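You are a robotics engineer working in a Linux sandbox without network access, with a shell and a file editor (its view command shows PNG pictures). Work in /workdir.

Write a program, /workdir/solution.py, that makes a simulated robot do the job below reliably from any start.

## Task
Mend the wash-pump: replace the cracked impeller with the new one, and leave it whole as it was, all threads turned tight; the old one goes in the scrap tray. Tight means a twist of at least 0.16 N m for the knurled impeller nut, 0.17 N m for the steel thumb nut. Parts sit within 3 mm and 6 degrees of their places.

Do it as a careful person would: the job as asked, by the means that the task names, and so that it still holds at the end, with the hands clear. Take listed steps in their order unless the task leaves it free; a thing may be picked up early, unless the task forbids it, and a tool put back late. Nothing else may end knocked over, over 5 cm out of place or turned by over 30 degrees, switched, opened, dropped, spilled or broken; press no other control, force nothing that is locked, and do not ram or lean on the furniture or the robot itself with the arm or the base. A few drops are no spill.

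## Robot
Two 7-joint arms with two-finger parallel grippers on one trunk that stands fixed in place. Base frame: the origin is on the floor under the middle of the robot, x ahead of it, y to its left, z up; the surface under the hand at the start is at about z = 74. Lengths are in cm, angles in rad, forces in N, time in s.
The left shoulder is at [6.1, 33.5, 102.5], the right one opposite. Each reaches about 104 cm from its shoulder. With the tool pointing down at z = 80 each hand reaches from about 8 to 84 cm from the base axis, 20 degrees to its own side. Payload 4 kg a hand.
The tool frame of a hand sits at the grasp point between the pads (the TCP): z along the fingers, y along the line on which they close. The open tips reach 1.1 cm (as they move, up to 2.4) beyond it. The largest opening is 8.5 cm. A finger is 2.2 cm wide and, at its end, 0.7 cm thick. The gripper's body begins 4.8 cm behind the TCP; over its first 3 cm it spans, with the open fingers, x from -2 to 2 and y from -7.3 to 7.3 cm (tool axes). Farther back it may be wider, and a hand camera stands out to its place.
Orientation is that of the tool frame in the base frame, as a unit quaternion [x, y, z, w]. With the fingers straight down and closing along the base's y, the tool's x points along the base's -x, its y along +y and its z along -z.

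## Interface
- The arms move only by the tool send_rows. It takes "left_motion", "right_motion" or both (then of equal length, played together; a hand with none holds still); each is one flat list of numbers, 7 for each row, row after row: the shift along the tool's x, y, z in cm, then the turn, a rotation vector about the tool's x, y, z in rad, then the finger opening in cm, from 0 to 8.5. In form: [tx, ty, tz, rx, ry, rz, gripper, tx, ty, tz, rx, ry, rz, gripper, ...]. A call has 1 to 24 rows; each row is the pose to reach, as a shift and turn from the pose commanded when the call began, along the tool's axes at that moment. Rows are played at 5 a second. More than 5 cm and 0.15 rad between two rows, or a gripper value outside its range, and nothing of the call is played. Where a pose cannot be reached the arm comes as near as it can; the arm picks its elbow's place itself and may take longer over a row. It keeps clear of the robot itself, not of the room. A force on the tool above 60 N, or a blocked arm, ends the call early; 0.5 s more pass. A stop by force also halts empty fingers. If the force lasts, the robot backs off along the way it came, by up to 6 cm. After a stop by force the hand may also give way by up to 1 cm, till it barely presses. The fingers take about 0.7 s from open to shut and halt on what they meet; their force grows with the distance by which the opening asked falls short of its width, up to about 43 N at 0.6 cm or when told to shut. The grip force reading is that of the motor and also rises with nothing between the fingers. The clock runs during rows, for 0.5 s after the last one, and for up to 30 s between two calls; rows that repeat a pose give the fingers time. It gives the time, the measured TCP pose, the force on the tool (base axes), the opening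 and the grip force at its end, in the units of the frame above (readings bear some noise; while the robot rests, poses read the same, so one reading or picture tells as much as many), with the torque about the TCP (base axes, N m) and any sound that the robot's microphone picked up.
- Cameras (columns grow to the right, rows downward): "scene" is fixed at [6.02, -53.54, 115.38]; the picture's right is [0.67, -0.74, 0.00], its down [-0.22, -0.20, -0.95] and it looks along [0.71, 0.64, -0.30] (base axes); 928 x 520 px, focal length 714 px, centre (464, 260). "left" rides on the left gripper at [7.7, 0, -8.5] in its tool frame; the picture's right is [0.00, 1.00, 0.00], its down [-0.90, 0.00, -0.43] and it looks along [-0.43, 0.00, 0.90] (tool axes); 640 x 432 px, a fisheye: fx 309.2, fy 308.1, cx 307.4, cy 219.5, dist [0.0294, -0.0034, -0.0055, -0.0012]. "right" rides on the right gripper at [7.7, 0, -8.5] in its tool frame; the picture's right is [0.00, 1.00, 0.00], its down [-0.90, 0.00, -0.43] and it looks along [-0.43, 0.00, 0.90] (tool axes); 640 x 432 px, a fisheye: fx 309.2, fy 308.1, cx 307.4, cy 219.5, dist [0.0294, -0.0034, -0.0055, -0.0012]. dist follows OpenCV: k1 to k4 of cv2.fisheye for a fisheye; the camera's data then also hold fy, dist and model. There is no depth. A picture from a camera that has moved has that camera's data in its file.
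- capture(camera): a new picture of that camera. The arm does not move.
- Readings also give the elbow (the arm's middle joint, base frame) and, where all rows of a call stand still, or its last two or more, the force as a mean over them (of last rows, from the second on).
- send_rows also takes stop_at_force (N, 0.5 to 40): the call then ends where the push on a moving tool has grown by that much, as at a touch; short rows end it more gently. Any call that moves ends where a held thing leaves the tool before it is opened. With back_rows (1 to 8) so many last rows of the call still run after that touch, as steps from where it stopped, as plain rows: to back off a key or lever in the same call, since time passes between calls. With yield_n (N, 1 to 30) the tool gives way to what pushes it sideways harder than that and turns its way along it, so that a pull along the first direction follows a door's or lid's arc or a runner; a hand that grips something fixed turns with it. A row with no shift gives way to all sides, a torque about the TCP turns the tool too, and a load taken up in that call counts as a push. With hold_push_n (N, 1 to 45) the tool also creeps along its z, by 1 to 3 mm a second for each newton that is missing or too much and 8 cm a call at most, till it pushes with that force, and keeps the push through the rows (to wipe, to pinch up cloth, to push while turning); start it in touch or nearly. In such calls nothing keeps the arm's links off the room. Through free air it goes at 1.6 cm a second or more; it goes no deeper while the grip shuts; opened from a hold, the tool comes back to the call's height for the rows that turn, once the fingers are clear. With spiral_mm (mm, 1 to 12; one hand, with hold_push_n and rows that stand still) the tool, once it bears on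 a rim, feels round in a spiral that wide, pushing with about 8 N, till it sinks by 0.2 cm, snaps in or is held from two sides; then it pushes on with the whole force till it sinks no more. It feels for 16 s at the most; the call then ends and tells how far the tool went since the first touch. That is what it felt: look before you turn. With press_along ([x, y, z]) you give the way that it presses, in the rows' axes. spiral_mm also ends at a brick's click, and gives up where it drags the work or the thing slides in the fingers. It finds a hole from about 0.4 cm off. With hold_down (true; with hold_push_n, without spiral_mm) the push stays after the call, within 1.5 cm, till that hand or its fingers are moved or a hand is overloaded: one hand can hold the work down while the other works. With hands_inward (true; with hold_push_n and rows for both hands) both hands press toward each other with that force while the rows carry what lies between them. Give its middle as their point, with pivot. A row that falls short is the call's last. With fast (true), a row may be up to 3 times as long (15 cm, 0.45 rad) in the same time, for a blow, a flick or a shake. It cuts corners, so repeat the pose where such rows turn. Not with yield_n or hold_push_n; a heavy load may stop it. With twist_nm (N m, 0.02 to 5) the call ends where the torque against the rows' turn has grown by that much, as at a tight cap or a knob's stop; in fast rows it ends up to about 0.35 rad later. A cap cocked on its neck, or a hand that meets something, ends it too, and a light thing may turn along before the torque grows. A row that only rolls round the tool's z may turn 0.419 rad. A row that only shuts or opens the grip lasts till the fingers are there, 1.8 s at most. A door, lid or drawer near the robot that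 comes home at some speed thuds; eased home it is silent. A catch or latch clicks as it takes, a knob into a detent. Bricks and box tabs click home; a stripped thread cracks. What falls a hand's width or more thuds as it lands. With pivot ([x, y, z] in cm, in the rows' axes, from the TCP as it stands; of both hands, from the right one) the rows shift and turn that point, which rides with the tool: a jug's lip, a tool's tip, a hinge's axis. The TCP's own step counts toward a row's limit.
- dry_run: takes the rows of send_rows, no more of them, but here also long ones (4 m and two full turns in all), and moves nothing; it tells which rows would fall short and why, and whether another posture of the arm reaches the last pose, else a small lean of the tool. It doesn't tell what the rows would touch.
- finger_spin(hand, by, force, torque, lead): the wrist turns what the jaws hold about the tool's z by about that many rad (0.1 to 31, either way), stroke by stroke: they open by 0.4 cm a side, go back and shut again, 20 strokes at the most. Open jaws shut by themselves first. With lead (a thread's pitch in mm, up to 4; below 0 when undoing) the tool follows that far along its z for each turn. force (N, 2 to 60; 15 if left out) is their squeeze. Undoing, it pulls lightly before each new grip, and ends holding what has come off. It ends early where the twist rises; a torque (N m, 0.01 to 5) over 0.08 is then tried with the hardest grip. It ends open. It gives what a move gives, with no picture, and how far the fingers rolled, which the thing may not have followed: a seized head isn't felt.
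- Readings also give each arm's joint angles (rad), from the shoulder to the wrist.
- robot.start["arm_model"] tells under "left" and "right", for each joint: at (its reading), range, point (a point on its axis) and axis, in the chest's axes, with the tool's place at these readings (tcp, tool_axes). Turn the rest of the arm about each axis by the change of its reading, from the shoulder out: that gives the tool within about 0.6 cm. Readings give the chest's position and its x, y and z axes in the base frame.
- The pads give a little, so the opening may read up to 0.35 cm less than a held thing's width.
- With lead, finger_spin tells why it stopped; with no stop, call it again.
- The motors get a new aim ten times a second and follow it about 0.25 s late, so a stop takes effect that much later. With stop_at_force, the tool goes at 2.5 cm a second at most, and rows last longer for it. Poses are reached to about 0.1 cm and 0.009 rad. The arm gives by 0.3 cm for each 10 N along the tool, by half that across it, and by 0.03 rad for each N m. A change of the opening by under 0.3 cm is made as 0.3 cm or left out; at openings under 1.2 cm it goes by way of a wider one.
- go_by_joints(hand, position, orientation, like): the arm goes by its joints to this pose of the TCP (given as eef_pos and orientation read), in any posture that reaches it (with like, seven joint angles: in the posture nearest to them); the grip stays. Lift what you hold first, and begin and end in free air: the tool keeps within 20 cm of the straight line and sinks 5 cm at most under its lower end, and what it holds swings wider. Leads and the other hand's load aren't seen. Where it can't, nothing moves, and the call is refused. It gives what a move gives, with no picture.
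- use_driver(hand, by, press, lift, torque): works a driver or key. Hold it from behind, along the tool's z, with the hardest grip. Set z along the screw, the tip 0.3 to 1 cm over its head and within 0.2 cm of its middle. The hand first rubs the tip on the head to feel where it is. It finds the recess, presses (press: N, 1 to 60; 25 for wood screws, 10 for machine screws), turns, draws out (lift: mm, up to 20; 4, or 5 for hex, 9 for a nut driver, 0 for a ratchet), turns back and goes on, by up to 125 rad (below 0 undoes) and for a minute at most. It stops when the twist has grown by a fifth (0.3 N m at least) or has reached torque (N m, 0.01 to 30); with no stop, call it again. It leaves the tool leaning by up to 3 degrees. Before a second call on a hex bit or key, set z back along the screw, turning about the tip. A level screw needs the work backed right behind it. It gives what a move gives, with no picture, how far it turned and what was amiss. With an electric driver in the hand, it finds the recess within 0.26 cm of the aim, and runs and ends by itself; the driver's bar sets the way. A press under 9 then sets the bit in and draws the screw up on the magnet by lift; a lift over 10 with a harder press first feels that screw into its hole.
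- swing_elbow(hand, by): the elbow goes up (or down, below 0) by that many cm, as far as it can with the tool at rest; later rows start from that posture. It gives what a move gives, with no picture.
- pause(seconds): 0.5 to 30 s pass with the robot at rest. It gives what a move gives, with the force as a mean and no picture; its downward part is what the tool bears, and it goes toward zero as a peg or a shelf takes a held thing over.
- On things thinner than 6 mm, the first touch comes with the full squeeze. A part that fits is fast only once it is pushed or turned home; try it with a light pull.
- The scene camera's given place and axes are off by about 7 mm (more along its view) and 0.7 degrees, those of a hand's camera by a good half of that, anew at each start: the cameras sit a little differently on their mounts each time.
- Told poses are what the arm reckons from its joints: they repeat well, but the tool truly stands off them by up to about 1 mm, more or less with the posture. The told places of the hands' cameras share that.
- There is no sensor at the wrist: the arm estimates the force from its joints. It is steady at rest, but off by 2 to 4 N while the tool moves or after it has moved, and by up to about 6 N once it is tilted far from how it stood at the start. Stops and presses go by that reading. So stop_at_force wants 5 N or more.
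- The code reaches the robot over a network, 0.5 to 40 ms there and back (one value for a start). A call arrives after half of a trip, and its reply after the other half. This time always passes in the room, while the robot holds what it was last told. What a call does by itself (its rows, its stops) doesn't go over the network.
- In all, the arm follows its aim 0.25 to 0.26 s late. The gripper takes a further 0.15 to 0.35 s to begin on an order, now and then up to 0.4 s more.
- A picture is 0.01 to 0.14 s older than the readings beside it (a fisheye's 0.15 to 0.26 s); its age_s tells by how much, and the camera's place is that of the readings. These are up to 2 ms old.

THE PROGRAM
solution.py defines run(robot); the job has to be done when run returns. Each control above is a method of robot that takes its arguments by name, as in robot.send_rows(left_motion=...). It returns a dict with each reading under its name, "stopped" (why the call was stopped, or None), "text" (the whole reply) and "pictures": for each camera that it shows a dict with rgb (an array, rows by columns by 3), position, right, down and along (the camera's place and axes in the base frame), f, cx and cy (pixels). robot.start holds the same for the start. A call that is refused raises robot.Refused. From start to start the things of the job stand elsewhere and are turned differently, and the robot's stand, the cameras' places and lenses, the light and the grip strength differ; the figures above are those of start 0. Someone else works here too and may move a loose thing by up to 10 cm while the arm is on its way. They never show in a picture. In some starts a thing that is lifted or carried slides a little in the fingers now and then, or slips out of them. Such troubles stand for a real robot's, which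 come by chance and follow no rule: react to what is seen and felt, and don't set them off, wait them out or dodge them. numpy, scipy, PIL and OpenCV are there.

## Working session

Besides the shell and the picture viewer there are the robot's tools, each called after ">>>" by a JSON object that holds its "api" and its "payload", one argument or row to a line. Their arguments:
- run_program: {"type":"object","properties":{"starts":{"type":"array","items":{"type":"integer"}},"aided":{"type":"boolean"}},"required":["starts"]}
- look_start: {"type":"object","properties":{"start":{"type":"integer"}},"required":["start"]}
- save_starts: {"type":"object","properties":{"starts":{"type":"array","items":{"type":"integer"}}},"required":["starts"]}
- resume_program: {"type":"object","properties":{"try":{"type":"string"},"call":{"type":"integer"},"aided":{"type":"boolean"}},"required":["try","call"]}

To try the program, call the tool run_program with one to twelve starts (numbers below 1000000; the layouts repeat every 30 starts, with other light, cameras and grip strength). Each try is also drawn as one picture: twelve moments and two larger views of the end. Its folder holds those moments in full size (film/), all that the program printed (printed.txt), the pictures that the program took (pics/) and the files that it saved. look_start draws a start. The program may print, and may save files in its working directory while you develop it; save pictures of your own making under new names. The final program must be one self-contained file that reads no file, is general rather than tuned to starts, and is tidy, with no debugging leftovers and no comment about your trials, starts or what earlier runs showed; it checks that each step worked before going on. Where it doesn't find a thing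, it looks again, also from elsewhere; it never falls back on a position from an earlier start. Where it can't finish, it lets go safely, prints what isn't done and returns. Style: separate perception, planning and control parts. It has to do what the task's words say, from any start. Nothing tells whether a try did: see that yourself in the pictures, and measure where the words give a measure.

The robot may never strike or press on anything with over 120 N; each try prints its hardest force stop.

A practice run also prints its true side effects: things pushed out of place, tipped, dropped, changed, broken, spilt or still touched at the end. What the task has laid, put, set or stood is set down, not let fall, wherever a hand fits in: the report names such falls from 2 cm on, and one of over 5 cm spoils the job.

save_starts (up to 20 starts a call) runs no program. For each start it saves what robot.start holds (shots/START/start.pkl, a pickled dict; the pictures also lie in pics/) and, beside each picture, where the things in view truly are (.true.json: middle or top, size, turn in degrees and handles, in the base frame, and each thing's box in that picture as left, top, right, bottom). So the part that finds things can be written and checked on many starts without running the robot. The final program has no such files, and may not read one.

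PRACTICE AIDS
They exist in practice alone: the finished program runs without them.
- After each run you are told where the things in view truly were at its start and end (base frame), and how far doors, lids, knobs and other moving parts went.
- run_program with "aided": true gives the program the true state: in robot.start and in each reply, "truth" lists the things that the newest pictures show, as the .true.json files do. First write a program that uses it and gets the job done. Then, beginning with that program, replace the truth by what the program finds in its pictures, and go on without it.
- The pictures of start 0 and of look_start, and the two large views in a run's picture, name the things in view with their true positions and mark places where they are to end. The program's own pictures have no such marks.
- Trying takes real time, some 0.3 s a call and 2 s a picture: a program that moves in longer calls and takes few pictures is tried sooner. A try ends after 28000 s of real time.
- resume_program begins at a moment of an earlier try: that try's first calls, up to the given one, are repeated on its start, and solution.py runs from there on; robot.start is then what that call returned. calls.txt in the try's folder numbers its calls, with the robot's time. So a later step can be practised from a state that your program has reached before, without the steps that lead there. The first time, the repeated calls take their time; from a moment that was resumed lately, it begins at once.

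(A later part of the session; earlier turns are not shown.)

```bash
cd /workdir && cat src/p5_plan.py
```

```text
# ----------------------------------------------------------------------------
# Planning: reach, clearance, and where things are put down
# ----------------------------------------------------------------------------

WRIST_BACK = 31.0           # from the TCP to the wrist
ARM_LENGTH = 72.5           # from the shoulder to the wrist, not quite stretched
PUMP_REACH = 62.5           # the pump's shaft stands no farther from the shoulder while it is worked on
PART_REACH = 70.5
ROLL_RANGE = 2.7            # to either side of the middle yaw
BITE = 1.3                  # so far do leaning fingers reach past a part's axis
HAND_RADIUS = 11.5
HOVER = 4.6                 # the hand looks at a part from this far above its grasp point
WIDE_OPEN = 8.5
CRUISE = 3.3                # a part is carried this far over the bare table
TIGHT = 1.2                 # by so much the gaps between berths may shrink where room is short
TIPPING_PITCH = 1.32        # with the TCP at this height, the hand just clears the table
TIPPING_HEIGHT = 3.1
ROW_TURN = 0.14


class Stance:
    """The tool's orientation: straight down, rolled to yaw, then leant by a level rotation vector."""

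    def __init__(self, yaw, lean=(0.0, 0.0, 0.0), shy=False):
        self.yaw = yaw
        self.lean = np.array(lean, float)
        self.shy = shy              # whether only a corner of the fingertips takes the part, to keep off the pump

    @classmethod
    def pitched(cls, yaw, pitch):
        """Leant with both fingertips level, the camera going up; down for a pitch below 0."""
        return cls(yaw, np.cross(UP, heading(yaw)) * pitch)

    @property
    def axes(self):
        return rotation(self.lean) @ rotation(UP * self.yaw) @ np.diag([-1.0, 1.0, -1.0])

    @property
    def slant(self):
        return float(np.linalg.norm(self.lean))

    def turned(self, angle):
        return Stance(self.yaw + angle, rotation(UP * angle) @ self.lean)

    def toward(self, other, share):
        return Stance(self.yaw + (other.yaw - self.yaw) * share, self.lean + (other.lean - self.lean) * share)

    def turn_to(self, other):
        return abs(other.yaw - self.yaw) + np.linalg.norm(other.lean - self.lean)

    def reaches(self, point):
        return np.linalg.norm(point - WRIST_BACK * self.axes[:, 2] - SHOULDER) <= ARM_LENGTH


def outward(point):
    return heading(bearing(point - SHOULDER))


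def middle_yaw(point):
    """The tool's yaw at this point when the wrist's roll joint is in the middle of its range."""
    return bearing(point - SHOULDER) - 2.95


def usable_yaw(yaw, point):
    return middle_yaw(point) + wrap(yaw - middle_yaw(point))


def camera_outward(point):
    """The yaw at which the camera points away from the shoulder."""
    return usable_yaw(bearing(point - SHOULDER) + math.pi, point)


def upright_stances(point):
    return [Stance(yaw) for yaw in middle_yaw(point) + np.linspace(-2.4, 2.4, 21)]


def stroke_start(point, way):
    """The stance from which the wrist turns a nut farthest; way is 1 to tighten, -1 to undo."""
    return Stance(middle_yaw(point) + way * ROLL_RANGE)


def drawn_in(point, good):
    """The point, moved level toward the shoulder till good(point) holds."""
    places = (point - outward(point) * distance for distance in np.arange(0.0, 30.0, 0.5))
    return next(filter(good, places), point)


def hand_spheres(opening):
    """The hand as points (tool frame) with the radius that each keeps clear above itself."""
    half = [(0.0, opening / 2 + 0.4, finger_reach(opening), 1.2), (0.0, opening / 2 + 1.6, -1.5, 1.6),
            (0.0, opening / 4 + 4.4, -4.0, 1.8), (0.0, 1.6, -4.8, 2.1), (0.0, 4.0, -7.8, 2.4), (-4.3, 0.7, -8.5, 1.3)]
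    trunk = [(0.0, 0.0, z, 4.2) for z in (-10.4, -15.0, -20.0, -25.0)]
    return np.array(half + [(x, -y, z, r) for x, y, z, r in half] + trunk + [(7.7, 0.0, -6.0, 3.5)])


def clearance(tcp, stance, opening, obstacles):
    """The least level gap between the hand and the obstacles (x, y, radius, top) that rise to it."""
    spheres = hand_spheres(opening)
    places = Pose(tcp, stance.axes).to_world(spheres[:, :3])
    gaps = np.linalg.norm(places[:, None, :2] - obstacles[:, :2], axis=2) - spheres[:, 3:] - obstacles[:, 2]
    lowest = places[:, 2:] - spheres[:, 3:] * math.sin(stance.slant)
    return np.where(lowest < obstacles[:, 3] + 0.4, gaps, 99.0).min()


def merit(tcp, stance, opening, obstacles, near):
    """How well a stance suits at this place: room round the hand, reach, and little turning from the yaw near."""
    strain = max(abs(stance.yaw - middle_yaw(tcp)) - 2.5, 0) + 4 * (not stance.reaches(tcp + UP * HOVER))
    room = clearance(tcp, stance, opening, obstacles)
    return min(5 * room, room, 1.5) - 5 * strain - 0.1 * abs(stance.yaw - near)


def over_pins(kind):
    """The height at which a held part's foot clears the studs and the shaft, even if it slides in the fingers."""
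    return TABLE + PIN_TOP + 0.6 + kind.overlap


def grasp_point(part_pose, kind, stance):
    """Where the TCP goes to take the part. Leaning fingers reach past its axis, and no deeper than upright ones."""
    tips = kind.grip - FINGERTIP
    height = tips + 1.1 * math.sin(stance.slant) + BITE * math.cos(stance.slant)
    point = part_pose.to_world(UP * height) - (FINGERTIP - BITE) * stance.axes[:, 2]
    return point + stance.shy * (0.7 * stance.axes[:, 0] + UP * min((kind.height - tips) / 2, 0.45))


def tips_well(part_pose, kind, stance):
    """Whether tipping the hand turns the part toward upright. One on its edge must be held across its round."""
    return not kind.on_edge or (abs(wrap(stance.yaw - part_pose.yaw, math.pi)) < 0.2 and stance.slant < 0.25)


class Bench:
    """What stands where."""

    def __init__(self):
        self.thumb_nuts = [Part(THUMB_NUT, STUD_CIRCLE * heading(angle) + UP * 10.2, name=f"thumb nut {number}")
                           for number, angle in enumerate(STUD_ANGLES, 1)]
        self.cover = Part(COVER, UP * 9.6)
        self.ring = Part(RING, UP * 7.6)
        self.impeller_nut = Part(IMPELLER_NUT, UP * 10.5)
        self.collar = Part(COLLAR, UP * 9.7)
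        self.old_impeller = Part(IMPELLER, UP * 7.9, name="cracked impeller")
        self.new_impeller = Part(IMPELLER, UP * 7.9, fitted=False, name="new impeller")
        self.kept = [*self.thumb_nuts, self.cover, self.ring, self.impeller_nut, self.collar]
        self.parts = [*self.kept, self.old_impeller, self.new_impeller]
        self.pump = None
        self.tray = None
        self.table = None
        self.berths = {}            # the places kept free for the parts that come off
        self.spoilt = []            # (place, radius) where a part could not be put down

    @property
    def closed(self):
        return all(part.seated for part in (self.cover, *self.thumb_nuts))

    def pump_shape(self):
        """The pump as it is now. Parts that have play on it only hide things."""
        shape = body_shape()
        for part in self.parts:
            if part.fitted:
                firm = (part.kind.lead > 0 and part.seated) or (part is self.cover and self.closed)
                shape.add(part.kind.shape, part.place, edges=firm)
        return shape

    def seat_of(self, part):
        return self.pump.carrying(Pose.upright(part.place))

    def loose(self, but=None):
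        return [part for part in self.parts if part.pose is not None and part is not but]

    def obstacles(self, but=None, pump=True, clutter=True):
        """Upright cylinders (x, y, radius, top) round all that stands on the table."""
        bodies = [(part.pose, [(0, 0, part.kind.radius, min(part.kind.height, 2.1)),
                               (0, 0, min(part.kind.radius, 3.0), part.kind.height)]) for part in self.loose(but)]
        bodies.append((self.tray, [(x, y, 0.3, TRAY_HEIGHT) for x, y in along(TRAY_CORNERS + TRAY_CORNERS[:1], 45)]))
        if pump:
            drums = [(x, y, 0.3, PLATE_TOP) for x, y in along(PLATE_CORNERS + PLATE_CORNERS[:1], 59)]
            drums += [(0, 0, 7.2, FLANGE_TOP), (0, 0, 3.0, 9.7), (0, 0, 1.3, PIN_TOP)]
            for nut in self.thumb_nuts:
                drums += [(*nut.seat[:2], 1.1, 10.2), (*nut.seat[:2], 1.3 if nut.fitted else 0.4, PIN_TOP)]
            if self.cover.fitted:
                drums += [(0, 0, 3.4, 11.2), (0, 0, 2.7, 12.2), (0, 0, 1.9, PIPE_TOP)]
                drums += [(4.2, 0, 1.1, 11.8), (5.9, 0, 1.1, 11.8)]
            bodies.append((self.pump, drums))
        things = [np.insert(pose.to_world([x, y, top]), 2, radius)
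                  for pose, drums in bodies if pose is not None for x, y, radius, top in drums]
        if clutter and self.table is not None:
            things += [(x, y, 1.0, TABLE + 27) for x, y, _ in self.table.clutter]
        return np.array(things + [(0, 0, 0, TABLE)])

    def highest_along(self, start, end, radius, pump=True):
        """The top of the tallest thing that comes within radius of the way."""
        things = self.obstacles(pump=pump, clutter=False)
        way = np.linspace(start[:2], end[:2], 30)
        gaps = np.linalg.norm(way[:, None] - things[:, :2], axis=2).min(0) - things[:, 2]
        return max([TABLE, *things[gaps < radius, 3]])

    def room_to_turn(self, point):
        return self.table is None or point[2] > TABLE + 27 or self.table.to_clutter[cell_of(point)] > HAND_RADIUS

    def could_stand(self, part, view, place):
        """Whether the view could show the part at this place on the table, the pump's base plate or its flange."""
        x, y, z = self.pump.to_own(place)
        over_plate = (np.abs([x, y]) < PLATE_CORNERS[2]).all()
        if place[2] < TABLE + 0.1:
            borne = self.table.may_bear[cell_of(place)] and not (over_plate and self.pump.level)
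            borne &= abs(max(abs(self.tray.to_own(place)[:2]) - TRAY_CORNERS[2]) + 0.3) > 1.1
        else:
            borne = over_plate if z < 1.0 else part.kind.width / 2 < math.hypot(x, y) < 7.2
        if not borne or any(other.covers(place) for other in self.loose(part)):
            return False
        top = self.pump.to_own(place + UP * part.kind.height)
        return not self.pump_shape().hidden(top[None], self.pump.to_own(view.camera().origin))[0]

    def carry_way(self, kind, grip, ends, stances):
        """The hand's poses, row by row, on the way where a fall would do least harm: low, and over bare table."""
        shares, stance_at = np.linspace(0, 1, 80), partial(Stance.toward, *stances)
        body = np.vstack([hand_spheres(kind.width), [*grip.origin, kind.radius]])
        offsets = np.array([body[:, :3] @ stance_at(share).axes.T for share in shares])
        hang = body[:, 3] * math.sin(max(stance.slant for stance in stances)) - offsets[..., 2]
        things = self.obstacles(clutter=False)
        tops = things[:, 3] + 0.6 + kind.overlap * np.eye(len(body))[-1][:, None]

        def profile(corners):
            way = along([at_height(corner, 0.0) for corner in corners], len(shares))
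            run = np.linalg.norm(way[1] - way[0])
            places = way[:, None] + offsets
            gaps = np.linalg.norm(places[:, :, None, :2] - things[:, :2], axis=3) - body[:, 3:] - things[:, 2]
            lowest = (np.where(gaps < 0.9, tops, 0).max(2).clip(TABLE + CRUISE) + hang).max(1)
            ramps = 3.0 * run * np.maximum(abs(np.arange(len(way))[:, None] - np.arange(len(way))) - 1, 0)
            way[:, 2] = (lowest - ramps).max(1)
            fall = (way[:, 2] - hang[:, -1] - TABLE) / PIN_TOP
            astray = (gaps[:, -1].min(1) < 0.3) | (self.table.to_edge[cell_of(way)] < 4.0)
            barred = (self.table.to_clutter[cell_of(places)] < body[:, 3] + 0.5).any(1)
            barred |= [not stance_at(share).reaches(point) for share, point in zip(shares, way)]
            return way, run * (0.1 + fall ** 2 + 5 * fall * astray + 30 * barred).sum()

        detours = [[self.pump.origin + radius * heading(angle)] for radius in (10.0, 14.0)
                   for angle in np.radians(range(0, 360, 20))]
        way = min((profile([ends[0], *detour, ends[1]]) for detour in [[], *detours]), key=lambda plan: plan[1])[0]
        turn = 1.5 / ROW_TURN * stances[0].turn_to(stances[1]) + 1e-6
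        corners = np.column_stack([np.vstack([ends[0], way, ends[1]]), turn * np.array([0, *shares, 1])])
        count = math.ceil(np.linalg.norm(np.diff(corners, axis=0), axis=1).sum() / 1.5)
        return [Pose(row[:3], stance_at(row[3] / turn).axes) for row in along(corners, count + 1)[1:]]

    def ways_to_take(self, part):
        """The stances in which the hand gets down to the part without meeting the pump."""
        kind, pose = part.kind, self.seat_of(part) if part.fitted else part.pose
        yaws = [usable_yaw(pose.yaw + math.radians(way), pose.origin) for way in kind.ways]
        if part.fitted:
            return [Stance(yaw) for yaw in yaws]
        things = self.obstacles(but=part, clutter=False)
        pump = np.vstack([things[things[:, 3] > max(pose.origin[2], TABLE + 6.0) + 0.5], things[-1]])
        stances = [Stance.pitched(yaw, pitch) for yaw in yaws for pitch in kind.leans]
        stances += [Stance(yaw, shy=True) for yaw in yaws]
        points = {stance: grasp_point(pose, kind, stance) for stance in stances}
        return [stance for stance, point in points.items()
                if stance.reaches(point + UP * HOVER)
                and clearance(point + UP * 0.6 * stance.shy, stance, kind.gap, pump) > -0.1]

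    def taking_stance(self, part, near, berth):
        """How to take the part so that the hand need not turn on its way: upright, unless it cannot get there so.

        A part that was tipped onto its edge is taken so that it is tipped on the same way round.
        """
        kind, pose = part.kind, self.seat_of(part) if part.fitted else part.pose
        here, there = self.obstacles(but=part, pump=not part.fitted), self.obstacles(but=part)
        here = np.vstack([here[here[:, 3] > pose.origin[2] + 0.1], here[-1]])

        def score(stance):
            point = grasp_point(pose, kind, stance)
            total = merit(point, stance, kind.gap, here, near) - (2.4 + 2 * stance.slant) * (stance.slant > 0)
            total -= 4 * stance.shy + 2 * sum(abs(wrap(stance.yaw - yaw, math.pi)) < 0.4 for yaw in part.blocked)
            if berth is not None:
                return min(total, merit(point + berth - pose.origin, stance, kind.gap, there, near))
            if kind.on_edge:
                onward = 0.0 if part.tipped is None else math.cos(stance.yaw - part.tipped)
                return total + tips_well(pose, kind, stance) * (3.5 + 3 * onward)
            on_pump = stance.yaw + (self.pump.yaw - pose.yaw) * kind.keyed
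            return total - 5 * max(abs(wrap(on_pump - middle_yaw(self.pump.origin))) - 2.5, 0)

        stances = self.ways_to_take(part)
        if not stances:
            raise Failure(f"the {part.name} lies where the hand cannot get at it")
        return max(stances, key=score)

    def strays(self):
        """The parts that have gone astray and that the hand can get at now."""
        return (part for part in self.kept if part.astray and len(part.blocked) < 2 and self.ways_to_take(part))

    def leaving_stance(self, kind, grip, stances, place, near):
        """The best of these stances to put the held part down at a place."""
        things = self.obstacles()
        return max(stances, key=lambda stance: merit(place - stance.axes @ grip.origin, stance, kind.gap, things, near))

    def fitting_stance(self, part, load, stance):
        """How to hold a part over its seat, if it has the pose load at this stance."""
        seat = self.seat_of(part)
        if stance.slant < 0.02:
            stance = Stance(stance.yaw)
        if part.kind.keyed:
            yaw = usable_yaw(stance.yaw + seat.yaw - load.yaw, seat.origin)
        else:
            yaw = np.clip(stance.yaw, middle_yaw(seat.origin) - 2.5, middle_yaw(seat.origin) + 2.5)
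        return stance.turned(yaw - stance.yaw)

    def pump_stance(self, place):
        """How to take the pump by its inlet pipe: the farther out it is carried, the more the tool leans outward.

        That brings the arm's own weight nearer to the shoulder, which could not bear both otherwise.
        """
        ends = (self.pump.origin, place)
        farthest = max(ends, key=lambda end: flat_distance(end, SHOULDER))
        slant = np.interp(flat_distance(farthest, SHOULDER), (58.0, 69.0), (0.4, 0.9))
        return Stance.pitched(camera_outward(farthest), slant)

    def scrap_stance(self, grip, near):
        """Where in the tray the held impeller is put, and with what stance: it leans only to reach a far tray."""
        spot = at_height(self.tray.origin - 1.6 * outward(self.tray.origin), TABLE + TRAY_FLOOR)
        for pitch in np.arange(0.0, 1.2, 0.02):
            leaning = Stance.pitched(camera_outward(spot), pitch)
            if leaning.reaches(spot - leaning.axes @ grip.origin + UP * HOVER):
                break
        stances = [leaning] if pitch else upright_stances(spot)
        return spot, self.leaving_stance(IMPELLER, grip, stances, spot, near)

    def in_tray(self, point):
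        return (abs(self.tray.to_own(point)[:2]) < TRAY_CORNERS[2]).all()

    def free_places(self, part, pump, berths, keep_off=(), slack=0.0):
        """The places where the part can stand, those near its seat and clear of the table's edge first."""
        radius = part.kind.radius
        fits = self.table.to_edge > min(radius + 2.0, 6.0) - slack / 2
        fits &= self.table.to_clutter > max(radius + 2.0, 7.0)
        fits &= cells_near(SHOULDER, PART_REACH) & ~cells_near(pump.origin, max(12.5, radius + 8.5))
        fits &= distance_to_box(pump, PLATE_CORNERS[2]) > max(radius + 1.5, 3.5) - slack / 2
        fits &= distance_to_box(self.tray, TRAY_CORNERS[2]) > max(radius + 1.5, 4.0) - slack / 2
        for other in self.parts:
            place = berths.get(other) if other.pose is None else other.pose.origin
            if other is not part and place is not None:
                fits &= ~cells_near(place, radius + other.kind.radius + 2.5 - slack)
        for place, distance in keep_off:
            fits &= ~cells_near(place, distance)
        from_seat = np.linalg.norm(GRID[..., :2] - pump.to_world(part.seat)[:2], axis=2)
        cost = from_seat - 1.2 * np.minimum(self.table.to_edge, radius + 6.0)
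        return GRID[fits][np.argsort(cost[fits])]

    def berth_for(self, part):
        """Where to put a part down: if possible with room round the hand, and off the berths kept for the others."""
        choices = [self.free_places(part, self.pump, berths, self.spoilt, slack)
                   for berths, slack in product((self.berths, {}), (0.0, TIGHT))]
        things = self.obstacles(but=part)

        def roomy(place):
            tcp = place + UP * part.kind.grip
            return any(clearance(tcp, stance, part.kind.gap, things) > 0.5 for stance in upright_stances(place))

        last_resort = self.free_places(part, self.pump, {}, slack=TIGHT)
        for place in chain(filter(roomy, chain(*choices[:2])), *choices, last_resort):
            return place
        raise Failure(f"there is no room for the {part.name}")

    def tipping_place(self, part):
        """A free place, and a nearly level stance with room behind it. It points aslant, to keep the wrist bent."""
        things = self.obstacles()
        for place, aslant in product(self.free_places(part, self.pump, {}, self.spoilt, TIGHT), (0.9, -0.9, 0.6, -0.6)):
            stance = Stance.pitched(camera_outward(place) + aslant, TIPPING_PITCH)
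            if self.table.to_edge[cell_of(place)] > 5.0 and all(
                    clearance(place + UP * TIPPING_HEIGHT, way, part.kind.gap, things) > 0.5
                    for way in (stance, Stance(stance.yaw))):
                return place, stance
        raise Failure(f"there is no room to turn the {part.name} over")

    def lay_out(self, pump, slack=TIGHT):
        """A berth for each part that comes off, or None if they do not all find one with up to that slack."""
        for tried in sorted({0.0, slack}):
            berths = {}
            for part in sorted(self.kept, key=lambda part: -part.kind.radius):
                places = self.free_places(part, pump, berths, slack=tried)
                if not len(places):
                    break
                berths[part] = places[0]
            else:
                return berths
        return None

    def pump_places(self, reach, slack):
        """The cells within reach where the pump can stand."""
        fits = cells_near(SHOULDER, reach) & (self.table.to_edge > 8.0 - slack)
        for corner in PLATE_CORNERS:
            sideways = self.pump.axes @ [*corner, 0] * [0, 1, 0]
            fits &= self.table.to_edge[cell_of(GRID + sideways)] > 0.9 - slack
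        fits &= self.table.to_clutter > 14.0 - slack
        fits &= distance_to_box(self.tray, TRAY_CORNERS[2]) > PUMP_RADIUS + 1.0 - slack
        if self.new_impeller.pose is not None:
            around = Pose.upright(self.new_impeller.pose.origin, self.pump.yaw)
            fits &= ~cells_near(around.origin, 13.2 - slack) & (distance_to_box(around, PLATE_CORNERS[2]) > 4.5 - slack)
        if not self.pump.level:
            raised_side = self.pump.origin - 5.5 * heading(bearing(self.pump.axes[:, 2]))
            fits &= ~cells_near(raised_side, 15.0 - slack)
        return fits

    def nearest_first(self, cells):
        return sorted(GRID[::2, ::3][cells[::2, ::3]], key=lambda place: flat_distance(place, self.pump.origin))

    def pump_stands_well(self):
        return (self.pump.level and self.pump_places(PUMP_REACH + 1.2, 1.5)[cell_of(self.pump.origin)]
                and self.lay_out(self.pump) is not None)

    def choose_work_place(self):
        """The nearest place for the pump that leaves room for all its parts, if possible with some to spare."""
        for slack, shifts in ((0.0, (0.0, -1.5, 1.5)), (0.8, (0.0, -1.0, 1.0)), (TIGHT, (0.0,))):
            for place in self.nearest_first(self.pump_places(PUMP_REACH + slack / 2, slack)):
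                if all(self.lay_out(Pose.upright(place + [0, shift, 0], self.pump.yaw), slack) for shift in shifts):
                    return place
        return None

    def choose_side_place(self):
        """Any place for the pump that frees what it stands on."""
        for slack in (0.0, 1.0, 2.0, 3.0):
            places = self.nearest_first(self.pump_places(PART_REACH, slack))
            if places:
                return places[0]
        return None

    def choose_spare_berth(self):
        """A place for the new impeller from where it leaves the pump a work place."""
        spare, pose = self.new_impeller, self.new_impeller.pose
        spare.pose = None
        place, berths = self.choose_work_place(), []
        if place is not None:
            pump = Pose.upright(place, self.pump.yaw)
            berths = self.free_places(spare, pump, self.lay_out(pump), [(place, 15.0), (self.pump.origin, 13.0)], TIGHT)
        spare.pose = pose
        return next(iter(berths), None)
```

```bash
cd /workdir && cat src/p8_job.py
```

```text
# ----------------------------------------------------------------------------
# The job
# ----------------------------------------------------------------------------

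ATTEMPTS = 6
MOST_STROKES = 13
PULL_STROKE = 3             # after this stroke a light pull tells whether a nut has taken its thread
ELBOW_DROP = 12.0
IDLE_PLACE = np.array([42.0, 36.0, TABLE + 38])
FEELING = [np.zeros(3)] + [0.13 * heading(angle) for angle in np.radians([0, 180, 90, 270])]


class Mechanic:
    """Takes the pump apart, changes the impeller and puts the pump together again."""

    def __init__(self, robot):
        self.bench = Bench()
        self.idle_arm = Arm(robot, "left")
        self.arm = Arm(robot, "right")
        self.hand = Hand(self.arm, self.bench)
        self.scout = Scout(self.hand)
        self.whole_pump = Part(PUMP, np.zeros(3), fitted=False)
        self.home = None            # where the pump stood at first

    def steps(self):
        bench = self.bench
        inner = [bench.new_impeller, bench.collar, bench.impeller_nut, bench.ring, bench.cover]
        return [("look over the table", self.look_over_table, None),
                ("make room for the work", self.make_room, self.whole_pump),
                *((f"take off the {part.name}", self.take_off, part) for part in bench.kept),
                ("put the cracked impeller in the scrap tray", self.scrap, bench.old_impeller),
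                *((f"fit the {part.name}", self.fit, part) for part in inner + bench.thumb_nuts),
                ("put the pump back in its place", self.put_pump_back, self.whole_pump),
                ("look over the finished pump", self.inspect, None)]

    def persist(self, action, part):
        """Does one step, and after a mishap does it again."""
        for attempt in range(ATTEMPTS):
            try:
                if attempt:
                    self.recover(part)
                return action(part) if part else action()
            except Mishap as mishap:
                reason = f"{part.name}: {mishap}" if part else str(mishap)
                print(f"Trying again ({reason}).")
        raise Failure(reason)

    def recover(self, part):
        """Gets the part out of the hand and finds out where it is."""
        hand = self.hand
        if part is self.whole_pump and hand.part in (None, part):
            if hand.holding:
                hand.unburden()
            hand.back_off()
            self.scout.study_pump()
            return
        held, site = hand.part, self.arm.position
        if hand.holding and not held.fitted:
            self.put_down(held, self.bench.berth_for(held))
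        else:
            last = hand.load if held else None
            hand.back_off()
            if held is not None:
                self.scout.search(held, last)
        self.scout.check_round(site)

    # The pump as a whole

    def look_over_table(self):
        idle = self.idle_arm
        idle.move(IDLE_PLACE, Stance(idle.stance.yaw + wrap(-0.5 - idle.stance.yaw)))
        self.arm.unwind(REST_PLACE, 2.6)
        self.scout.survey()
        self.home = self.bench.pump

    def make_room(self, pump):
        """Sets the pump level and within easy reach, with the new impeller clear of it and a berth for each part."""
        bench, spare = self.bench, self.bench.new_impeller
        for moves in range(5):
            self.scout.find_new_impeller()
            if bench.pump_stands_well():
                bench.berths = bench.lay_out(bench.pump)
                return
            if moves > 1 and not bench.pump.level:
                break
            place = bench.choose_work_place()
            if place is None and not bench.pump.level:
                place = bench.choose_side_place()
            if place is not None:
                self.carry_pump(pump, place)
                continue
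            berth = bench.choose_spare_berth() if bench.pump.level else None
            if berth is None:
                break
            self.move_to(spare, berth)
            self.scout.study_pump()
        self.put_pump_back(pump)
        raise Failure("there is no room to work" if bench.pump.level else "something is stuck under the pump")

    def carry_pump(self, pump, place):
        """Lifts the pump by its inlet pipe, with the elbow swung out to spare the shoulder, and sets it down."""
        bench, hand, arm = self.bench, self.hand, self.arm
        stance = bench.pump_stance(place)
        upright = Stance(stance.yaw).toward(stance, 0.4 / stance.slant)
        hand.travel(grasp_point(bench.pump, PUMP, stance) + UP * HOVER, upright, PUMP.gap)
        if not self.scout.track_pump(arm.look()):
            raise Mishap("it is not where it was")
        start = bench.pump
        arm.swing_elbow(-ELBOW_DROP)
        arm.move(grasp_point(start, PUMP, stance) + UP * HOVER, stance)
        hand.descend_on(pump, start, stance)
        hand.close_on(pump, Pose.upright(start.to_world(UP * PIPE_TOP) - UP * PIPE_TOP, start.yaw))
        under = bench.highest_along(start.origin, place, PUMP_RADIUS + 0.5, pump=False)
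        hand.heave(max(under, TABLE if start.level else TABLE + IMPELLER.height) + 1.0)
        turn = np.clip(wrap(self.home.yaw - start.yaw), -0.2, 0.2)
        arm.move(arm.position + at_height(place - hand.load.origin, 0.0), arm.stance.turned(turn), step=1.2)
        bench.pump = Pose.upright(place, start.yaw + turn)
        hand.unburden()
        hand.back_off()
        arm.move(arm.position, upright.turned(turn))
        arm.swing_elbow(3 * ELBOW_DROP)
        self.scout.study_pump()

    def put_pump_back(self, pump):
        home = at_height(self.home.to_world(UP * 6.0), TABLE)
        for _ in range(3):
            now = self.bench.pump
            if flat_distance(now.origin, home) < 2.5 and abs(wrap(now.yaw - self.home.yaw)) < 0.3:
                return
            self.carry_pump(pump, home)
        raise Failure("the pump does not stay in its place")

    def inspect(self):
        self.scout.study_pump()
        for part in [self.bench.cover, *self.bench.thumb_nuts]:
            if self.scout.seat_score(part, self.scout.views) < SEAT_SURE:
                raise Failure(f"the {part.name} is not seen on its seat")

    # Single parts

    def take_from_seat(self, part, berth):
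        """Gets the part off the pump, turned as the berth needs it."""
        bench, hand, arm = self.bench, self.hand, self.arm
        if part.kind.lead:
            self.unscrew(part)
            arm.roll(arm.stance.yaw - hand.stance_for(berth).yaw)
        else:
            stance = self.scout.hover_at_seat(part, lambda _: bench.taking_stance(part, arm.stance.yaw, berth))
            hand.descend_on(part, bench.seat_of(part), stance)
            hand.close_on(part, bench.seat_of(part))
        self.lift_off(part)

    def take_loose(self, part, berth):
        """Picks the part up. Returns the stance in which it did."""
        stance = self.scout.hover_over(part, berth)
        self.hand.descend_on(part, part.pose, stance)
        self.hand.close_on(part, part.pose)
        self.lift_off(part)
        return stance

    def lift_off(self, part):
        self.hand.lift(over_pins(part.kind) - self.hand.load.origin[2] if part.fitted else 0.9)
        part.fitted, part.astray, part.pose = False, False, None
        for other in self.bench.parts:
            other.blocked = []

    def move_to(self, part, berth):
        (self.take_from_seat if part.fitted else self.take_loose)(part, berth)
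        self.put_down(part, berth)

    def put_down(self, part, place):
        """An early touch means that the part has slid down in the fingers, or else that something lies under it."""
        hand = self.hand
        hand.bring(place + UP * CRUISE, hand.stance_for(place))
        gap = hand.lower_onto(TABLE)
        if gap > 0.8 and (gap > part.kind.overlap or self.scout.slide_seen(self.arm.look()) < part.kind.slide):
            self.arm.shift(UP * HOVER)
            self.bench.spoilt.append((place, part.kind.radius + 4.0))
            raise Mishap("something lies on its berth")
        part.pose = Pose.upright(at_height(hand.load.origin, TABLE), hand.load.yaw)
        hand.back_off()
        self.scout.sees_standing(part)

    def tip_over(self, part):
        """Swings the hand up till it is nearly level and lets the held part topple, to stand it upright."""
        hand, arm = self.hand, self.arm
        place, level = self.bench.tipping_place(part)
        hand.bring(place + UP * CRUISE, Stance(level.yaw))
        arm.move(place + UP * (TIPPING_HEIGHT + 3.0), level)
        arm.shift(-UP * (arm.position[2] - TABLE - TIPPING_HEIGHT), step=0.25, touch=10.0)
        hand.back_off()
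        part.tipped = level.yaw
        arm.move(arm.position, Stance(arm.stance.yaw))
        self.scout.search(part, Pose.upright(place))

    def take_upright(self, part):
        """Gets a loose part into the hand so that it hangs straight. Only an impeller may be held leaning."""
        for _ in range(ATTEMPTS + 2):
            stance, load = self.take_loose(part, None), self.hand.load
            askew = stance.shy or load.tilt > 0.05 or (stance.slant > 0 and part.kind is not IMPELLER)
            if part.upright and not askew:
                return
            if not part.upright and tips_well(load, part.kind, stance):
                self.tip_over(part)
            else:
                self.bench.spoilt.append((load.origin, 3.0))
                self.put_down(part, self.bench.berth_for(part))
        raise Failure(f"the {part.name} cannot be stood upright")

    def take_off(self, part):
        """Moves the part to its berth, and then those that have gone astray."""
        for each in chain([part] * part.fitted, self.bench.strays()):
            self.move_to(each, self.bench.berth_for(each))

    def scrap(self, part):
        bench, hand = self.bench, self.hand
        if part.fitted:
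            self.take_from_seat(part, None)
        elif bench.in_tray(part.pose.origin):
            return
        else:
            self.take_upright(part)
        for _ in range(3):
            spot, stance = bench.scrap_stance(hand.grip, self.arm.stance.yaw)
            hand.bring(spot + UP * HOVER, stance)
            if self.scout.track_tray():
                break
        else:
            raise Mishap("the tray is not where it was")
        if hand.lower_onto(TABLE + TRAY_FLOOR) > 1.0:
            self.arm.shift(UP * HOVER)
            raise Mishap("it does not get down into the tray")
        part.pose = Pose.upright(at_height(hand.load.origin, TABLE + TRAY_FLOOR))
        hand.back_off()
        if not self.scout.sees_in_tray(part):
            self.scout.search(part, part.pose)
            raise Mishap("it is not seen in the tray")

    def fit(self, part):
        if not part.fitted:
            self.take_upright(part)
            self.set_on_pump(part)
        if part.kind.lead:
            self.screw_down(part)
        self.hand.back_off()
        self.scout.confirm_on_pump(part)

    def set_on_pump(self, part):
        """Lowers the held part onto its seat, or a nut onto the start of its thread."""
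        bench, hand = self.bench, self.hand
        part.turns = THREAD_TURNS
        for _ in range(3):
            stance = bench.fitting_stance(part, hand.load, self.arm.stance)
            hand.bring(at_height(bench.seat_of(part).origin, over_pins(part.kind)), stance)
            view = self.arm.look()
            if self.scout.slide_seen(view) > part.kind.slide:
                raise Mishap("it has slid in the fingers")
            if self.scout.track_pump(view):
                break
        else:
            raise Mishap("the pump is not where it was")
        seat = bench.seat_of(part).origin
        stance = bench.fitting_stance(part, hand.load, self.arm.stance)
        for offset in FEELING:
            hand.bring(at_height(seat + offset, TABLE + PIN_TOP + 0.4), stance)
            if hand.lower_onto(seat[2]) < 0.2:
                part.fitted = True
                return
            self.arm.shift(UP * (TABLE + PIN_TOP + 0.4 - hand.load.origin[2]), step=0.5)
        raise Mishap("it does not go on")

    # Nuts

    def reach_round(self, nut, way):
        stance = self.scout.hover_at_seat(nut, lambda seat: stroke_start(seat.origin, way))
        self.hand.descend_on(nut, self.bench.seat_of(nut), stance)

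    def regrip(self, nut, way, centred):
        """Gets ready for another stroke, with a new look if the hand was off the nut's axis."""
        if centred:
            self.hand.let_go()
            self.hand.wind_back(nut, way)
        else:
            self.hand.back_off()
            self.reach_round(nut, way)

    def unscrew(self, nut):
        hand = self.hand
        self.reach_round(nut, -1)
        for stroke in range(MOST_STROKES):
            hand.close_on(nut, self.bench.seat_of(nut), None if stroke else HARD_SQUEEZE)
            centred = hand.turn_nut(-1)
            if nut.turns > THREAD_TURNS + 0.05 and hand.pulls_free():
                return
            self.regrip(nut, -1, centred)
        hand.back_off()
        self.scout.search(nut, self.bench.seat_of(nut))
        raise Mishap("it does not come off its thread")

    def screw_down(self, nut):
        """Runs the nut down its thread, then turns on with a hard grip till the pads slip on it."""
        hand = self.hand
        if hand.part is None:
            self.reach_round(nut, 1)
        for stroke in range(1, MOST_STROKES + 1):
            if hand.part is None:
                hand.close_on(nut, self.bench.seat_of(nut), HARD_SQUEEZE if nut.turns < 0.2 else None)
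            centred = hand.turn_nut(1)
            if stroke == PULL_STROKE and hand.pulls_free():
                nut.turns = THREAD_TURNS
                self.lift_off(nut)
                raise Mishap("it does not take its thread")
            if nut.turns < -1.3:
                hand.let_go()
                twist = hand.measure_twist(nut)
                print(f"The {nut.name} takes a twist of {twist:.2f} N m.")
                if twist > nut.kind.tight + 0.03:
                    nut.turns = 0.0
                    return
            self.regrip(nut, 1, centred)
        raise Failure(f"the {nut.name} does not get tight")

    def withdraw(self):
        """Sets down what is still held, if need be where it is, and takes the hand out of the way."""
        try:
            if self.hand.part is not None:
                self.recover(self.hand.part)
        except (Mishap, Failure):
            if self.hand.holding:
                self.hand.lower_onto(TABLE)
            self.hand.back_off()
        self.hand.travel(REST_PLACE, Stance(-1.0))


def run(robot):
    mechanic = Mechanic(robot)
    steps = mechanic.steps()
    try:
        while steps:
            mechanic.persist(*steps[0][1:])
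            steps.pop(0)
        print("The pump is mended.")
    except (Failure, robot.Refused) as reason:
        print(f"Stopped: {reason}.")
        print("Not done:", "; ".join(name for name, _, _ in steps) + ".")
    try:
        mechanic.withdraw()
    except (Mishap, Failure, robot.Refused) as reason:
        print(f"The hand could not be taken clear: {reason}.")
```

```bash
cd /workdir && cat src/p4_find.py
```

```text
# ----------------------------------------------------------------------------
# Perception: finding the pump, the parts, the tray and the free table top
# ----------------------------------------------------------------------------

PUMP_SURE = 0.6
PUMP_KEPT = 0.5
PART_PLAIN = 0.7
PART_SURE = 0.55
PART_KEPT = 0.4
SEAT_SURE = 0.44
TRAY_SURE = 0.4
TRAY_KEPT = 0.28
UPRIGHT = [np.zeros(3)]
LEANING = UPRIGHT + [0.12 * heading(angle) for angle in np.radians(range(0, 360, 60))]


class Sighting(NamedTuple):
    score: float
    pose: Pose
    lie: Kind                       # None for a part on its seat


def trust(part, sighting):
    """A sighting counts for less if the part was already sought in vain at that place and in that lie."""
    misses = sum(sighting.lie in (None, lie) and flat_distance(sighting.pose.origin, place) < 1.0
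                 for place, lie in part.missed)
    return sighting.score - 0.15 * misses


def best_fit(view, shape, guesses, freedom):
    fits = [fit_shape([view], shape, guess, freedom) for guess in guesses]
    return max(fits, key=lambda fit: fit[1], default=(None, 0.0))


def find_pump(view, shape, centre, radius, covered):
    """The pump's pose if the view shows it within radius of centre, else None."""
    if covered:
        marks, pivot, tilts, freedom = Shape().add(PIPE_MOUTH, UP * 9.6), UP * PIPE_TOP, LEANING, FREE
    else:
        marks, pivot, tilts, freedom = Shape().circle(7.2, FLANGE_TOP, depth=1.0), UP, UPRIGHT, TURNING
    for place in likely_places(view, marks, at_height(centre, TABLE), radius, 2):
        pose, score = best_fit(view, shape, likely_turns(view, shape, place, pivot, tilts, 3), freedom)
        if score > PUMP_SURE:
            return pose
    return None


def refind(view, shape, pose, freedom):
    """The best fit of a shape that stands within a few centimetres of pose, turned about the same."""
    places = likely_places(view, shape, pose.origin, 3.0, 4, pose.axes, 200)
    return best_fit(view, shape, [Pose(place, pose.axes) for place in places], freedom)


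def calibrate_on(views, shape, pose):
    """Fits the pump and the camera's mount to views from all sides. Returns the pose and its worst score."""
    fits = [(view, *refind(view, shape, pose, FREE)) for view in views]
    sightings = [(view, alone) for view, alone, score in fits if score > PUMP_KEPT]
    if len(sightings) < 2:
        return pose, 0.0
    middles = [alone.to_world(UP * FLANGE_TOP)[:2] for _, alone in sightings]
    rise = np.mean([resting(alone).origin[2] - alone.origin[2] for _, alone in sightings])
    rows = [np.hstack([np.eye(2), -view.told.axes[:2]]) for view, _ in sightings]
    rows += [[0, 0, *views[0].told.axes[2]], 0.05 * np.eye(5)[2:]]
    solution = np.linalg.lstsq(np.vstack(rows), np.concatenate([*middles, [rise, 0, 0, 0]]), rcond=None)[0]
    views[0].mount.error = views[0].mount.error + [*solution[2:], 0, 0, 0]
    pose = sightings[0][1].nudged([*solution[:2] - middles[0], 0, 0, 0, 0])
    for reaches in ((8, 6, 4, 3), (3, 2, 2)):
        pose = fit_shape(views, shape, resting(pose), TIPPING, reaches, calibrate=True)[0]
    pose = fit_shape(views, shape, resting(pose), TURNING, (2, 2), calibrate=True)[0]
    return pose, min(agreement([view], shape, pose) for view in views)


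def resting(pump):
    """The pump's pose with the lowest corner of its base plate on the table."""
    if pump.level:
        return Pose.upright(at_height(pump.origin, TABLE), pump.yaw)
    lowest = min(pump.to_world([*corner, 0.0])[2] for corner in PLATE_CORNERS)
    return Pose(pump.origin + UP * (TABLE - lowest), pump.axes)


def part_freedom(kind):
    return TURNING if kind.marks or kind.on_edge else ON_TABLE


def fit_part(views, kind, pose, freedom=None):
    """Fits a part from a rough pose, again and again till it stays put."""
    for _ in range(5):
        before = pose
        pose, score = fit_shape(views, kind.shape, pose, part_freedom(kind) if freedom is None else freedom)
        if flat_distance(pose.origin, before.origin) < 0.15 and abs(wrap(pose.yaw - before.yaw)) < 0.015:
            break
    return pose, score / kind.contrast


def fit_turned(view, kind, pose, freedom=None):
    """Fits a part that may have turned a little, for its round features alone would fit at a wrong yaw too."""
    turns = np.radians(range(-32, 33, 8)) if kind.marks else [0.0]
    fits = (fit_part([view], kind, pose.carrying(Pose.upright(np.zeros(3), turn)), freedom) for turn in turns)
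    return max(fits, key=lambda fit: fit[1])


def fit_fallen(views, kind, pose):
    """Fits a part that stands level on its floor, unless it fits clearly better askew or raised."""
    level = fit_part(views, kind, Pose.upright(pose.origin, pose.yaw))
    askew, score = fit_part(views, kind, pose, FREE)
    plausible = not kind.on_edge and askew.tilt < 0.6 and -0.1 < askew.origin[2] - pose.origin[2] < 1.5
    return (askew, score - 0.05) if plausible and score > level[1] + 0.1 else level


def fit_either_way_up(view, part):
    """Fits a loose part in its present lie, or the other way up if that is clearly better."""
    pose, score = fit_turned(view, part.kind, part.pose)
    for lie in part.lies:
        if not (lie is part.kind or lie.on_edge or part.kind.on_edge):
            flipped, flipped_score = fit_part([view], lie, part.pose)
            if flipped_score > max(score + 0.05, PART_SURE):
                return Sighting(flipped_score, flipped, lie)
    return Sighting(score, pose, part.kind)


def spot_part(view, kind, last, radius, possible):
    """The likely poses of a part within radius of its last pose and at that height, each with its score."""
    fits = []
    for axes in (rotation(UP * (last.yaw + yaw)) for yaw in kind.yaws):
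        places = likely_places(view, kind.marks or kind.shape, last.origin, radius, 20, axes)
        for place in [place for place in places if possible(view, place)][:4]:
            if kind.marks:
                guesses = likely_turns(view, kind.shape, place, UP * kind.height, LEANING, 2)
                fits.append(best_fit(view, kind.shape, guesses, TIPPING))
            else:
                fits.append(fit_shape([view], kind.shape, Pose(place, axes), part_freedom(kind)))
    return fits


def witnesses(views, place, possible):
    return [view for view in views if possible(view, place) and view.shows(view.project(place[None, None]))[0, 0]]


def stripe_score(views, kind, pose):
    """What a part on its edge owes of its score to long straight lines, which fit as well beside it."""
    beside = [pose.carrying(Pose.upright([0.0, side * kind.width, 0.0])) for side in (-1, 1)]
    return kind.on_edge * np.mean([agreement(views, kind.shape, place) for place in beside]) / kind.contrast


def find_part(views, kind, last, radius, possible):
    """The poses of a part that at least two views agree on, each with its score.

    A view counts for a place only if possible(view, place) holds.
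    """
    fits = []
    for view in views:
        for pose, score in spot_part(view, kind, last, radius, possible):
            seeing = witnesses(views, pose.origin, possible) if score > PART_SURE * kind.contrast else []
            if len(seeing) > 1:
                pose, score = fit_fallen(seeing, kind, Pose(at_height(pose.origin, last.origin[2]), pose.axes))
                if score > PART_SURE:
                    fits.append((pose, score - max(stripe_score(seeing, kind, pose) - 0.15, 0.0)))
    return [fit for fit in fits if fit[1] > PART_KEPT]


CELL = 0.4
GRID = np.stack(np.meshgrid(np.arange(38, 104, CELL), np.arange(-78, 50, CELL), [TABLE], indexing="ij"), -1)[:, :, 0]


def disc(radius):
    return cv2.getStructuringElement(cv2.MORPH_ELLIPSE, (2 * round(radius / CELL) + 1,) * 2)


def cells_near(point, radius):
    return np.linalg.norm(GRID[..., :2] - point[:2], axis=2) < radius


def cell_of(points):
    cells = np.clip(np.round((points[..., :2] - GRID[0, 0, :2]) / CELL).astype(int), 0, np.array(GRID.shape[:2]) - 1)
    return cells[..., 0], cells[..., 1]


def distance_to_box(pose, corner):
    """Per cell, the distance to the level rectangle that has this corner in the pose's frame."""
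    return np.linalg.norm(np.maximum(abs(pose.to_own(GRID)[..., :2]) - corner, 0), axis=2)


def tints(view, height):
    """Per cell of the grid: is it shown, its brightness, and its red over green and green over blue."""
    pixels = view.project(GRID + UP * height)
    light = np.log(view.sample(view.rgb, pixels) + 0.03)
    return view.shows(pixels), light[..., 1], light[..., :2] - light[..., 1:]


def find_tray(view):
    """The red tray's pose if the view shows it, else None."""
    shown, light, tint = tints(view, TRAY_HEIGHT / 2)
    red = shown & (tint[..., 0] - np.maximum(tint[..., 1], 0) > 0.2) & (light + tint[..., 0] > -1.5)
    red = cv2.morphologyEx(red.astype(np.uint8), cv2.MORPH_CLOSE, disc(0.8))
    count, labels, stats, _ = cv2.connectedComponentsWithStats(cv2.morphologyEx(red, cv2.MORPH_OPEN, disc(1.2)))
    guesses = []
    for label in range(1, count):
        if 50 < stats[label, cv2.CC_STAT_AREA] * CELL ** 2 < 220:
            middle, _, angle = cv2.minAreaRect(GRID[labels == label][:, :2].astype(np.float32))
            guesses += [Pose.upright(at_height(middle, TABLE), math.radians(angle + turn)) for turn in (0, 90)]
    pose, score = best_fit(view, tray_shape(), guesses, TURNING)
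    return pose if score > TRAY_SURE else None


def bare_wood(view, around):
    """The cells where the view shows the bare top of the table that the point around lies on."""
    shown, light, tint = tints(view, 0.0)
    sample = shown & cells_near(around, 28) & (GRID[..., 0] > around[0] - 8) & (tint.sum(2) > 0.2)
    if sample.sum() < 500:
        return np.zeros(shown.shape, bool)
    wood = np.median(tint[sample], axis=0)
    depth = tint @ wood / (wood @ wood)
    hue = tint @ [wood[1], -wood[0]] / np.linalg.norm(wood)
    step = cv2.morphologyEx(depth.astype(np.float32), cv2.MORPH_GRADIENT, np.ones((3, 3), np.uint8))
    bare = shown & (abs(depth - 1) < 0.5) & (abs(hue) < 0.12) & (step < 0.2)
    bare &= light > np.median(light[sample]) - 0.9
    count, labels = cv2.connectedComponents(cv2.morphologyEx(bare.astype(np.uint8), cv2.MORPH_OPEN, disc(1.6)))
    return np.isin(labels, [label for label in range(1, count) if (sample & (labels == label)).sum() > 300])


class TableMap:
    """Per cell, how far the table's edge and the nearest foreign thing are, and whether a part may lie there.

    Glare can hide a corner of the table: nothing is put down in it, but parts are looked for there too.
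    """

    def __init__(self, views, around, known):
        """known lists (place, radius) of the job's own things, which are no clutter."""
        votes = np.sum([bare_wood(view, around) for view in views], axis=0)
        chances = np.sum([view.shows(view.project(GRID)) for view in views], axis=0)
        cells = np.argwhere((votes >= 2) & (votes > 0.5 * chances))[:, ::-1]
        top = np.zeros(votes.shape, np.uint8)
        cv2.fillConvexPoly(top, cv2.convexHull(np.vstack([cells, cells + [0, len(top)]]).astype(np.int32)), 1)
        explained = np.any([votes > 0] + [cells_near(place, radius) for place, radius in known], axis=0)
        clutter = cv2.morphologyEx(top * ~explained, cv2.MORPH_OPEN, disc(3.2))
        self.to_edge = cv2.distanceTransform(top, cv2.DIST_L2, 5) * CELL
        self.to_clutter = np.minimum(cv2.distanceTransform(1 - clutter, cv2.DIST_L2, 5) * CELL, 99)
        self.clutter = GRID[::5, ::5][clutter[::5, ::5] > 0]
        wider = cv2.dilate(top, disc(1.6))
        self.may_bear = np.outer(wider.any(1), wider.any(0)) & (clutter == 0)
```

```bash
cd /workdir && for s in 6 11 23; do echo == $s; tail -25 runs/052_start$s/trace.txt | cut -c1-220; cat runs/052_start$s/printed.txt | tail -8 | cut -c1-200; done
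```

```text
== 6
 498  910.6   pic 49
 498  910.6   fit <genexpr> score 0.75 moved [-0.15 -0.02 0.00] 0.0
 498  910.6   fit fit_either_way_up score 0.26 moved [-0.08 0.10 0.00] 0.0
 498  910.6 sees_standing new impeller -> True P[77.64 -39.37 74.00] 150.2/0.0 lie 0 true [77.7, -39.4, 74.9] -124/0
 498  910.6 hover_over new impeller None -> S(-1.83 0.10) 
 502  916.3 close_on new impeller P[77.64 -39.37 74.00] 150.2/0.0 -> None p[77.6, -39.44, 77.73] F[-0.1, 0.5, 0.1] op 1.69 36.0 true [77.6, -39.3, 74.9] -126/0
 505  919.8 SLID new impeller by 0.25 op 1.69
 506  920.9 lift 0.900 -> None p[77.63, -39.5, 78.92] F[-0.4, -0.3, 0.5] op 1.69 35.4 true [77.7, -39.4, 75.8] -127/0
 506  920.9 fitting_stance new impeller P[77.65 -39.42 75.20] 150.2/0.0 S(-1.83 0.10) -> S(-1.83 0.10) 
 509  926.5   pic 50
 509  926.5   fit <genexpr> score 0.53 moved [0.03 0.07 0.00] 0.0
 509  926.5 slide_seen  -> nan 
 509  926.5   fit track_pump score 0.82 moved [-0.01 -0.01 0.00] 0.0
 509  926.5 track_pump  -> True P[68.42 -24.82 74.00] 150.1/0.0 true [68.5, -24.8, 80.0] -120/0
 509  926.5 fitting_stance new impeller P[68.40 -24.82 87.03] 150.2/0.0 S(-1.83 0.10) -> S(-1.83 0.10) 
 512  933.2 lower_onto 81.900 -> 0.230 p[68.41, -24.9, 85.85] F[1.0, 0.1, -1.7] op 1.69 35.6 true [68.5, -24.8, 82.8] -127/0
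 517  939.8 lower_onto 81.900 -> 3.740 p[68.51, -24.93, 89.36] F[-0.4, 0.3, -1.4] op 1.64 35.8 true [68.6, -24.8, 86.3] -127/1
 523  948.8 lower_onto 81.900 -> 0.219 p[68.33, -24.91, 85.86] F[0.3, 1.4, 1.0] op 1.64 35.8 true [68.4, -24.8, 82.8] -127/0
 527  957.4 lower_onto 81.900 -> 0.271 p[68.42, -24.84, 85.9] F[0.6, -0.1, -0.6] op 1.64 35.5 true [68.5, -24.8, 82.8] -127/1
 531  966.1 lower_onto 81.900 -> 0.246 p[68.42, -24.97, 85.87] F[-1.0, 2.7, -0.7] op 1.64 35.5 true [68.5, -24.9, 82.8] -127/0
 532  968.4 ! recover new impeller Failure('there is no room for the new impeller')
 532  968.4 ! recover new impeller Failure('there is no room for the new impeller')
 534  974.3 lower_onto 74.000 -> 8.170 p[68.42, -24.97, 85.9] F[-0.5, 2.1, 0.4] op 1.64 35.6 true [68.5, -24.9, 82.8] -127/1
 536  976.3 back_off  -> None p[68.41, -25.09, 90.44] F[1.6, 1.0, -0.5] op 2.89 0.0 true [68.5, -24.9, 82.8] -127/0
 537  979.2 == END (1782 s)
Trying again (thumb nut 1: it is not in the fingers).
Trying again (diffuser ring: it is not in the fingers).
Trying again (new impeller: it does not go on).
Stopped: there is no room for the new impeller.
Not done: fit the new impeller; fit the thrust collar; fit the knurled impeller nut; fit the diffuser ring; fit the cover; fit the thumb nut 1; fit the thumb nut 2; fit the thumb nut 3; put the pump b
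== 11
 358  673.4   pic 45
 361  676.5   pic 46
 364  688.6   pic 47
 367  692.4   pic 48
 370  696.1   pic 49
 373  699.8   pic 50
 376  706.1   pic 51
 379  709.9   pic 52
 382  713.7   pic 53
 385  717.6   pic 54
 388  724.8   pic 55
 391  728.6   pic 56
 394  732.3   pic 57
 397  736.0   pic 58
 400  743.7   pic 59
 403  747.4   pic 60
 406  751.1   pic 61
 409  755.0   pic 62
 412  762.3   pic 63
 415  766.0   pic 64
 418  769.9   pic 65
 421  773.6   pic 66
 421  773.6 ! search cover P[64.89 -9.71 88.44] -172.8/0.2 Failure('the cover is not to be found')
 421  773.6 ! recover cover Failure('the cover is not to be found')
 422  782.1 == END (1373 s)
Trying again (thumb nut 1: probe drop).
Trying again (cover: probe drop).
Stopped: the cover is not to be found.
Not done: take off the cover; take off the diffuser ring; take off the knurled impeller nut; take off the thrust collar; put the cracked impeller in the scrap tray; fit the new impeller; fit the thrus
== 23
1145 1897.3   pic 184
1148 1900.5   pic 185
1151 1913.9   pic 186
1154 1917.8   pic 187
1157 1921.6   pic 188
1160 1925.4   pic 189
1163 1933.2   pic 190
1166 1937.1   pic 191
1169 1940.9   pic 192
1172 1944.7   pic 193
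1175 1952.3   pic 194
1178 1956.1   pic 195
1181 1960.0   pic 196
1184 1963.8   pic 197
1187 1971.8   pic 198
1190 1975.7   pic 199
1193 1979.5   pic 200
1196 1983.3   pic 201
1199 1991.3   pic 202
1202 1995.2   pic 203
1205 1999.1   pic 204
1208 2003.0   pic 205
1208 2003.0 ! search cover P[63.40 -12.90 88.23] -164.3/0.2 Failure('the cover is not to be found')
1208 2003.0 ! recover cover Failure('the cover is not to be found')
1209 2010.8 == END (3057 s)
Trying again (thumb nut 2: something lies on its berth).
Trying again (diffuser ring: it is not in the fingers).
Trying again (diffuser ring: probe drop).
Trying again (thrust collar: probe drop).
The knurled impeller nut takes a twist of 0.45 N m.
Trying again (cover: probe drop).
Stopped: the cover is not to be found.
Not done: fit the cover; fit the thumb nut 1; fit the thumb nut 2; fit the thumb nut 3; put the pump back in its place; look over the finished pump.
```

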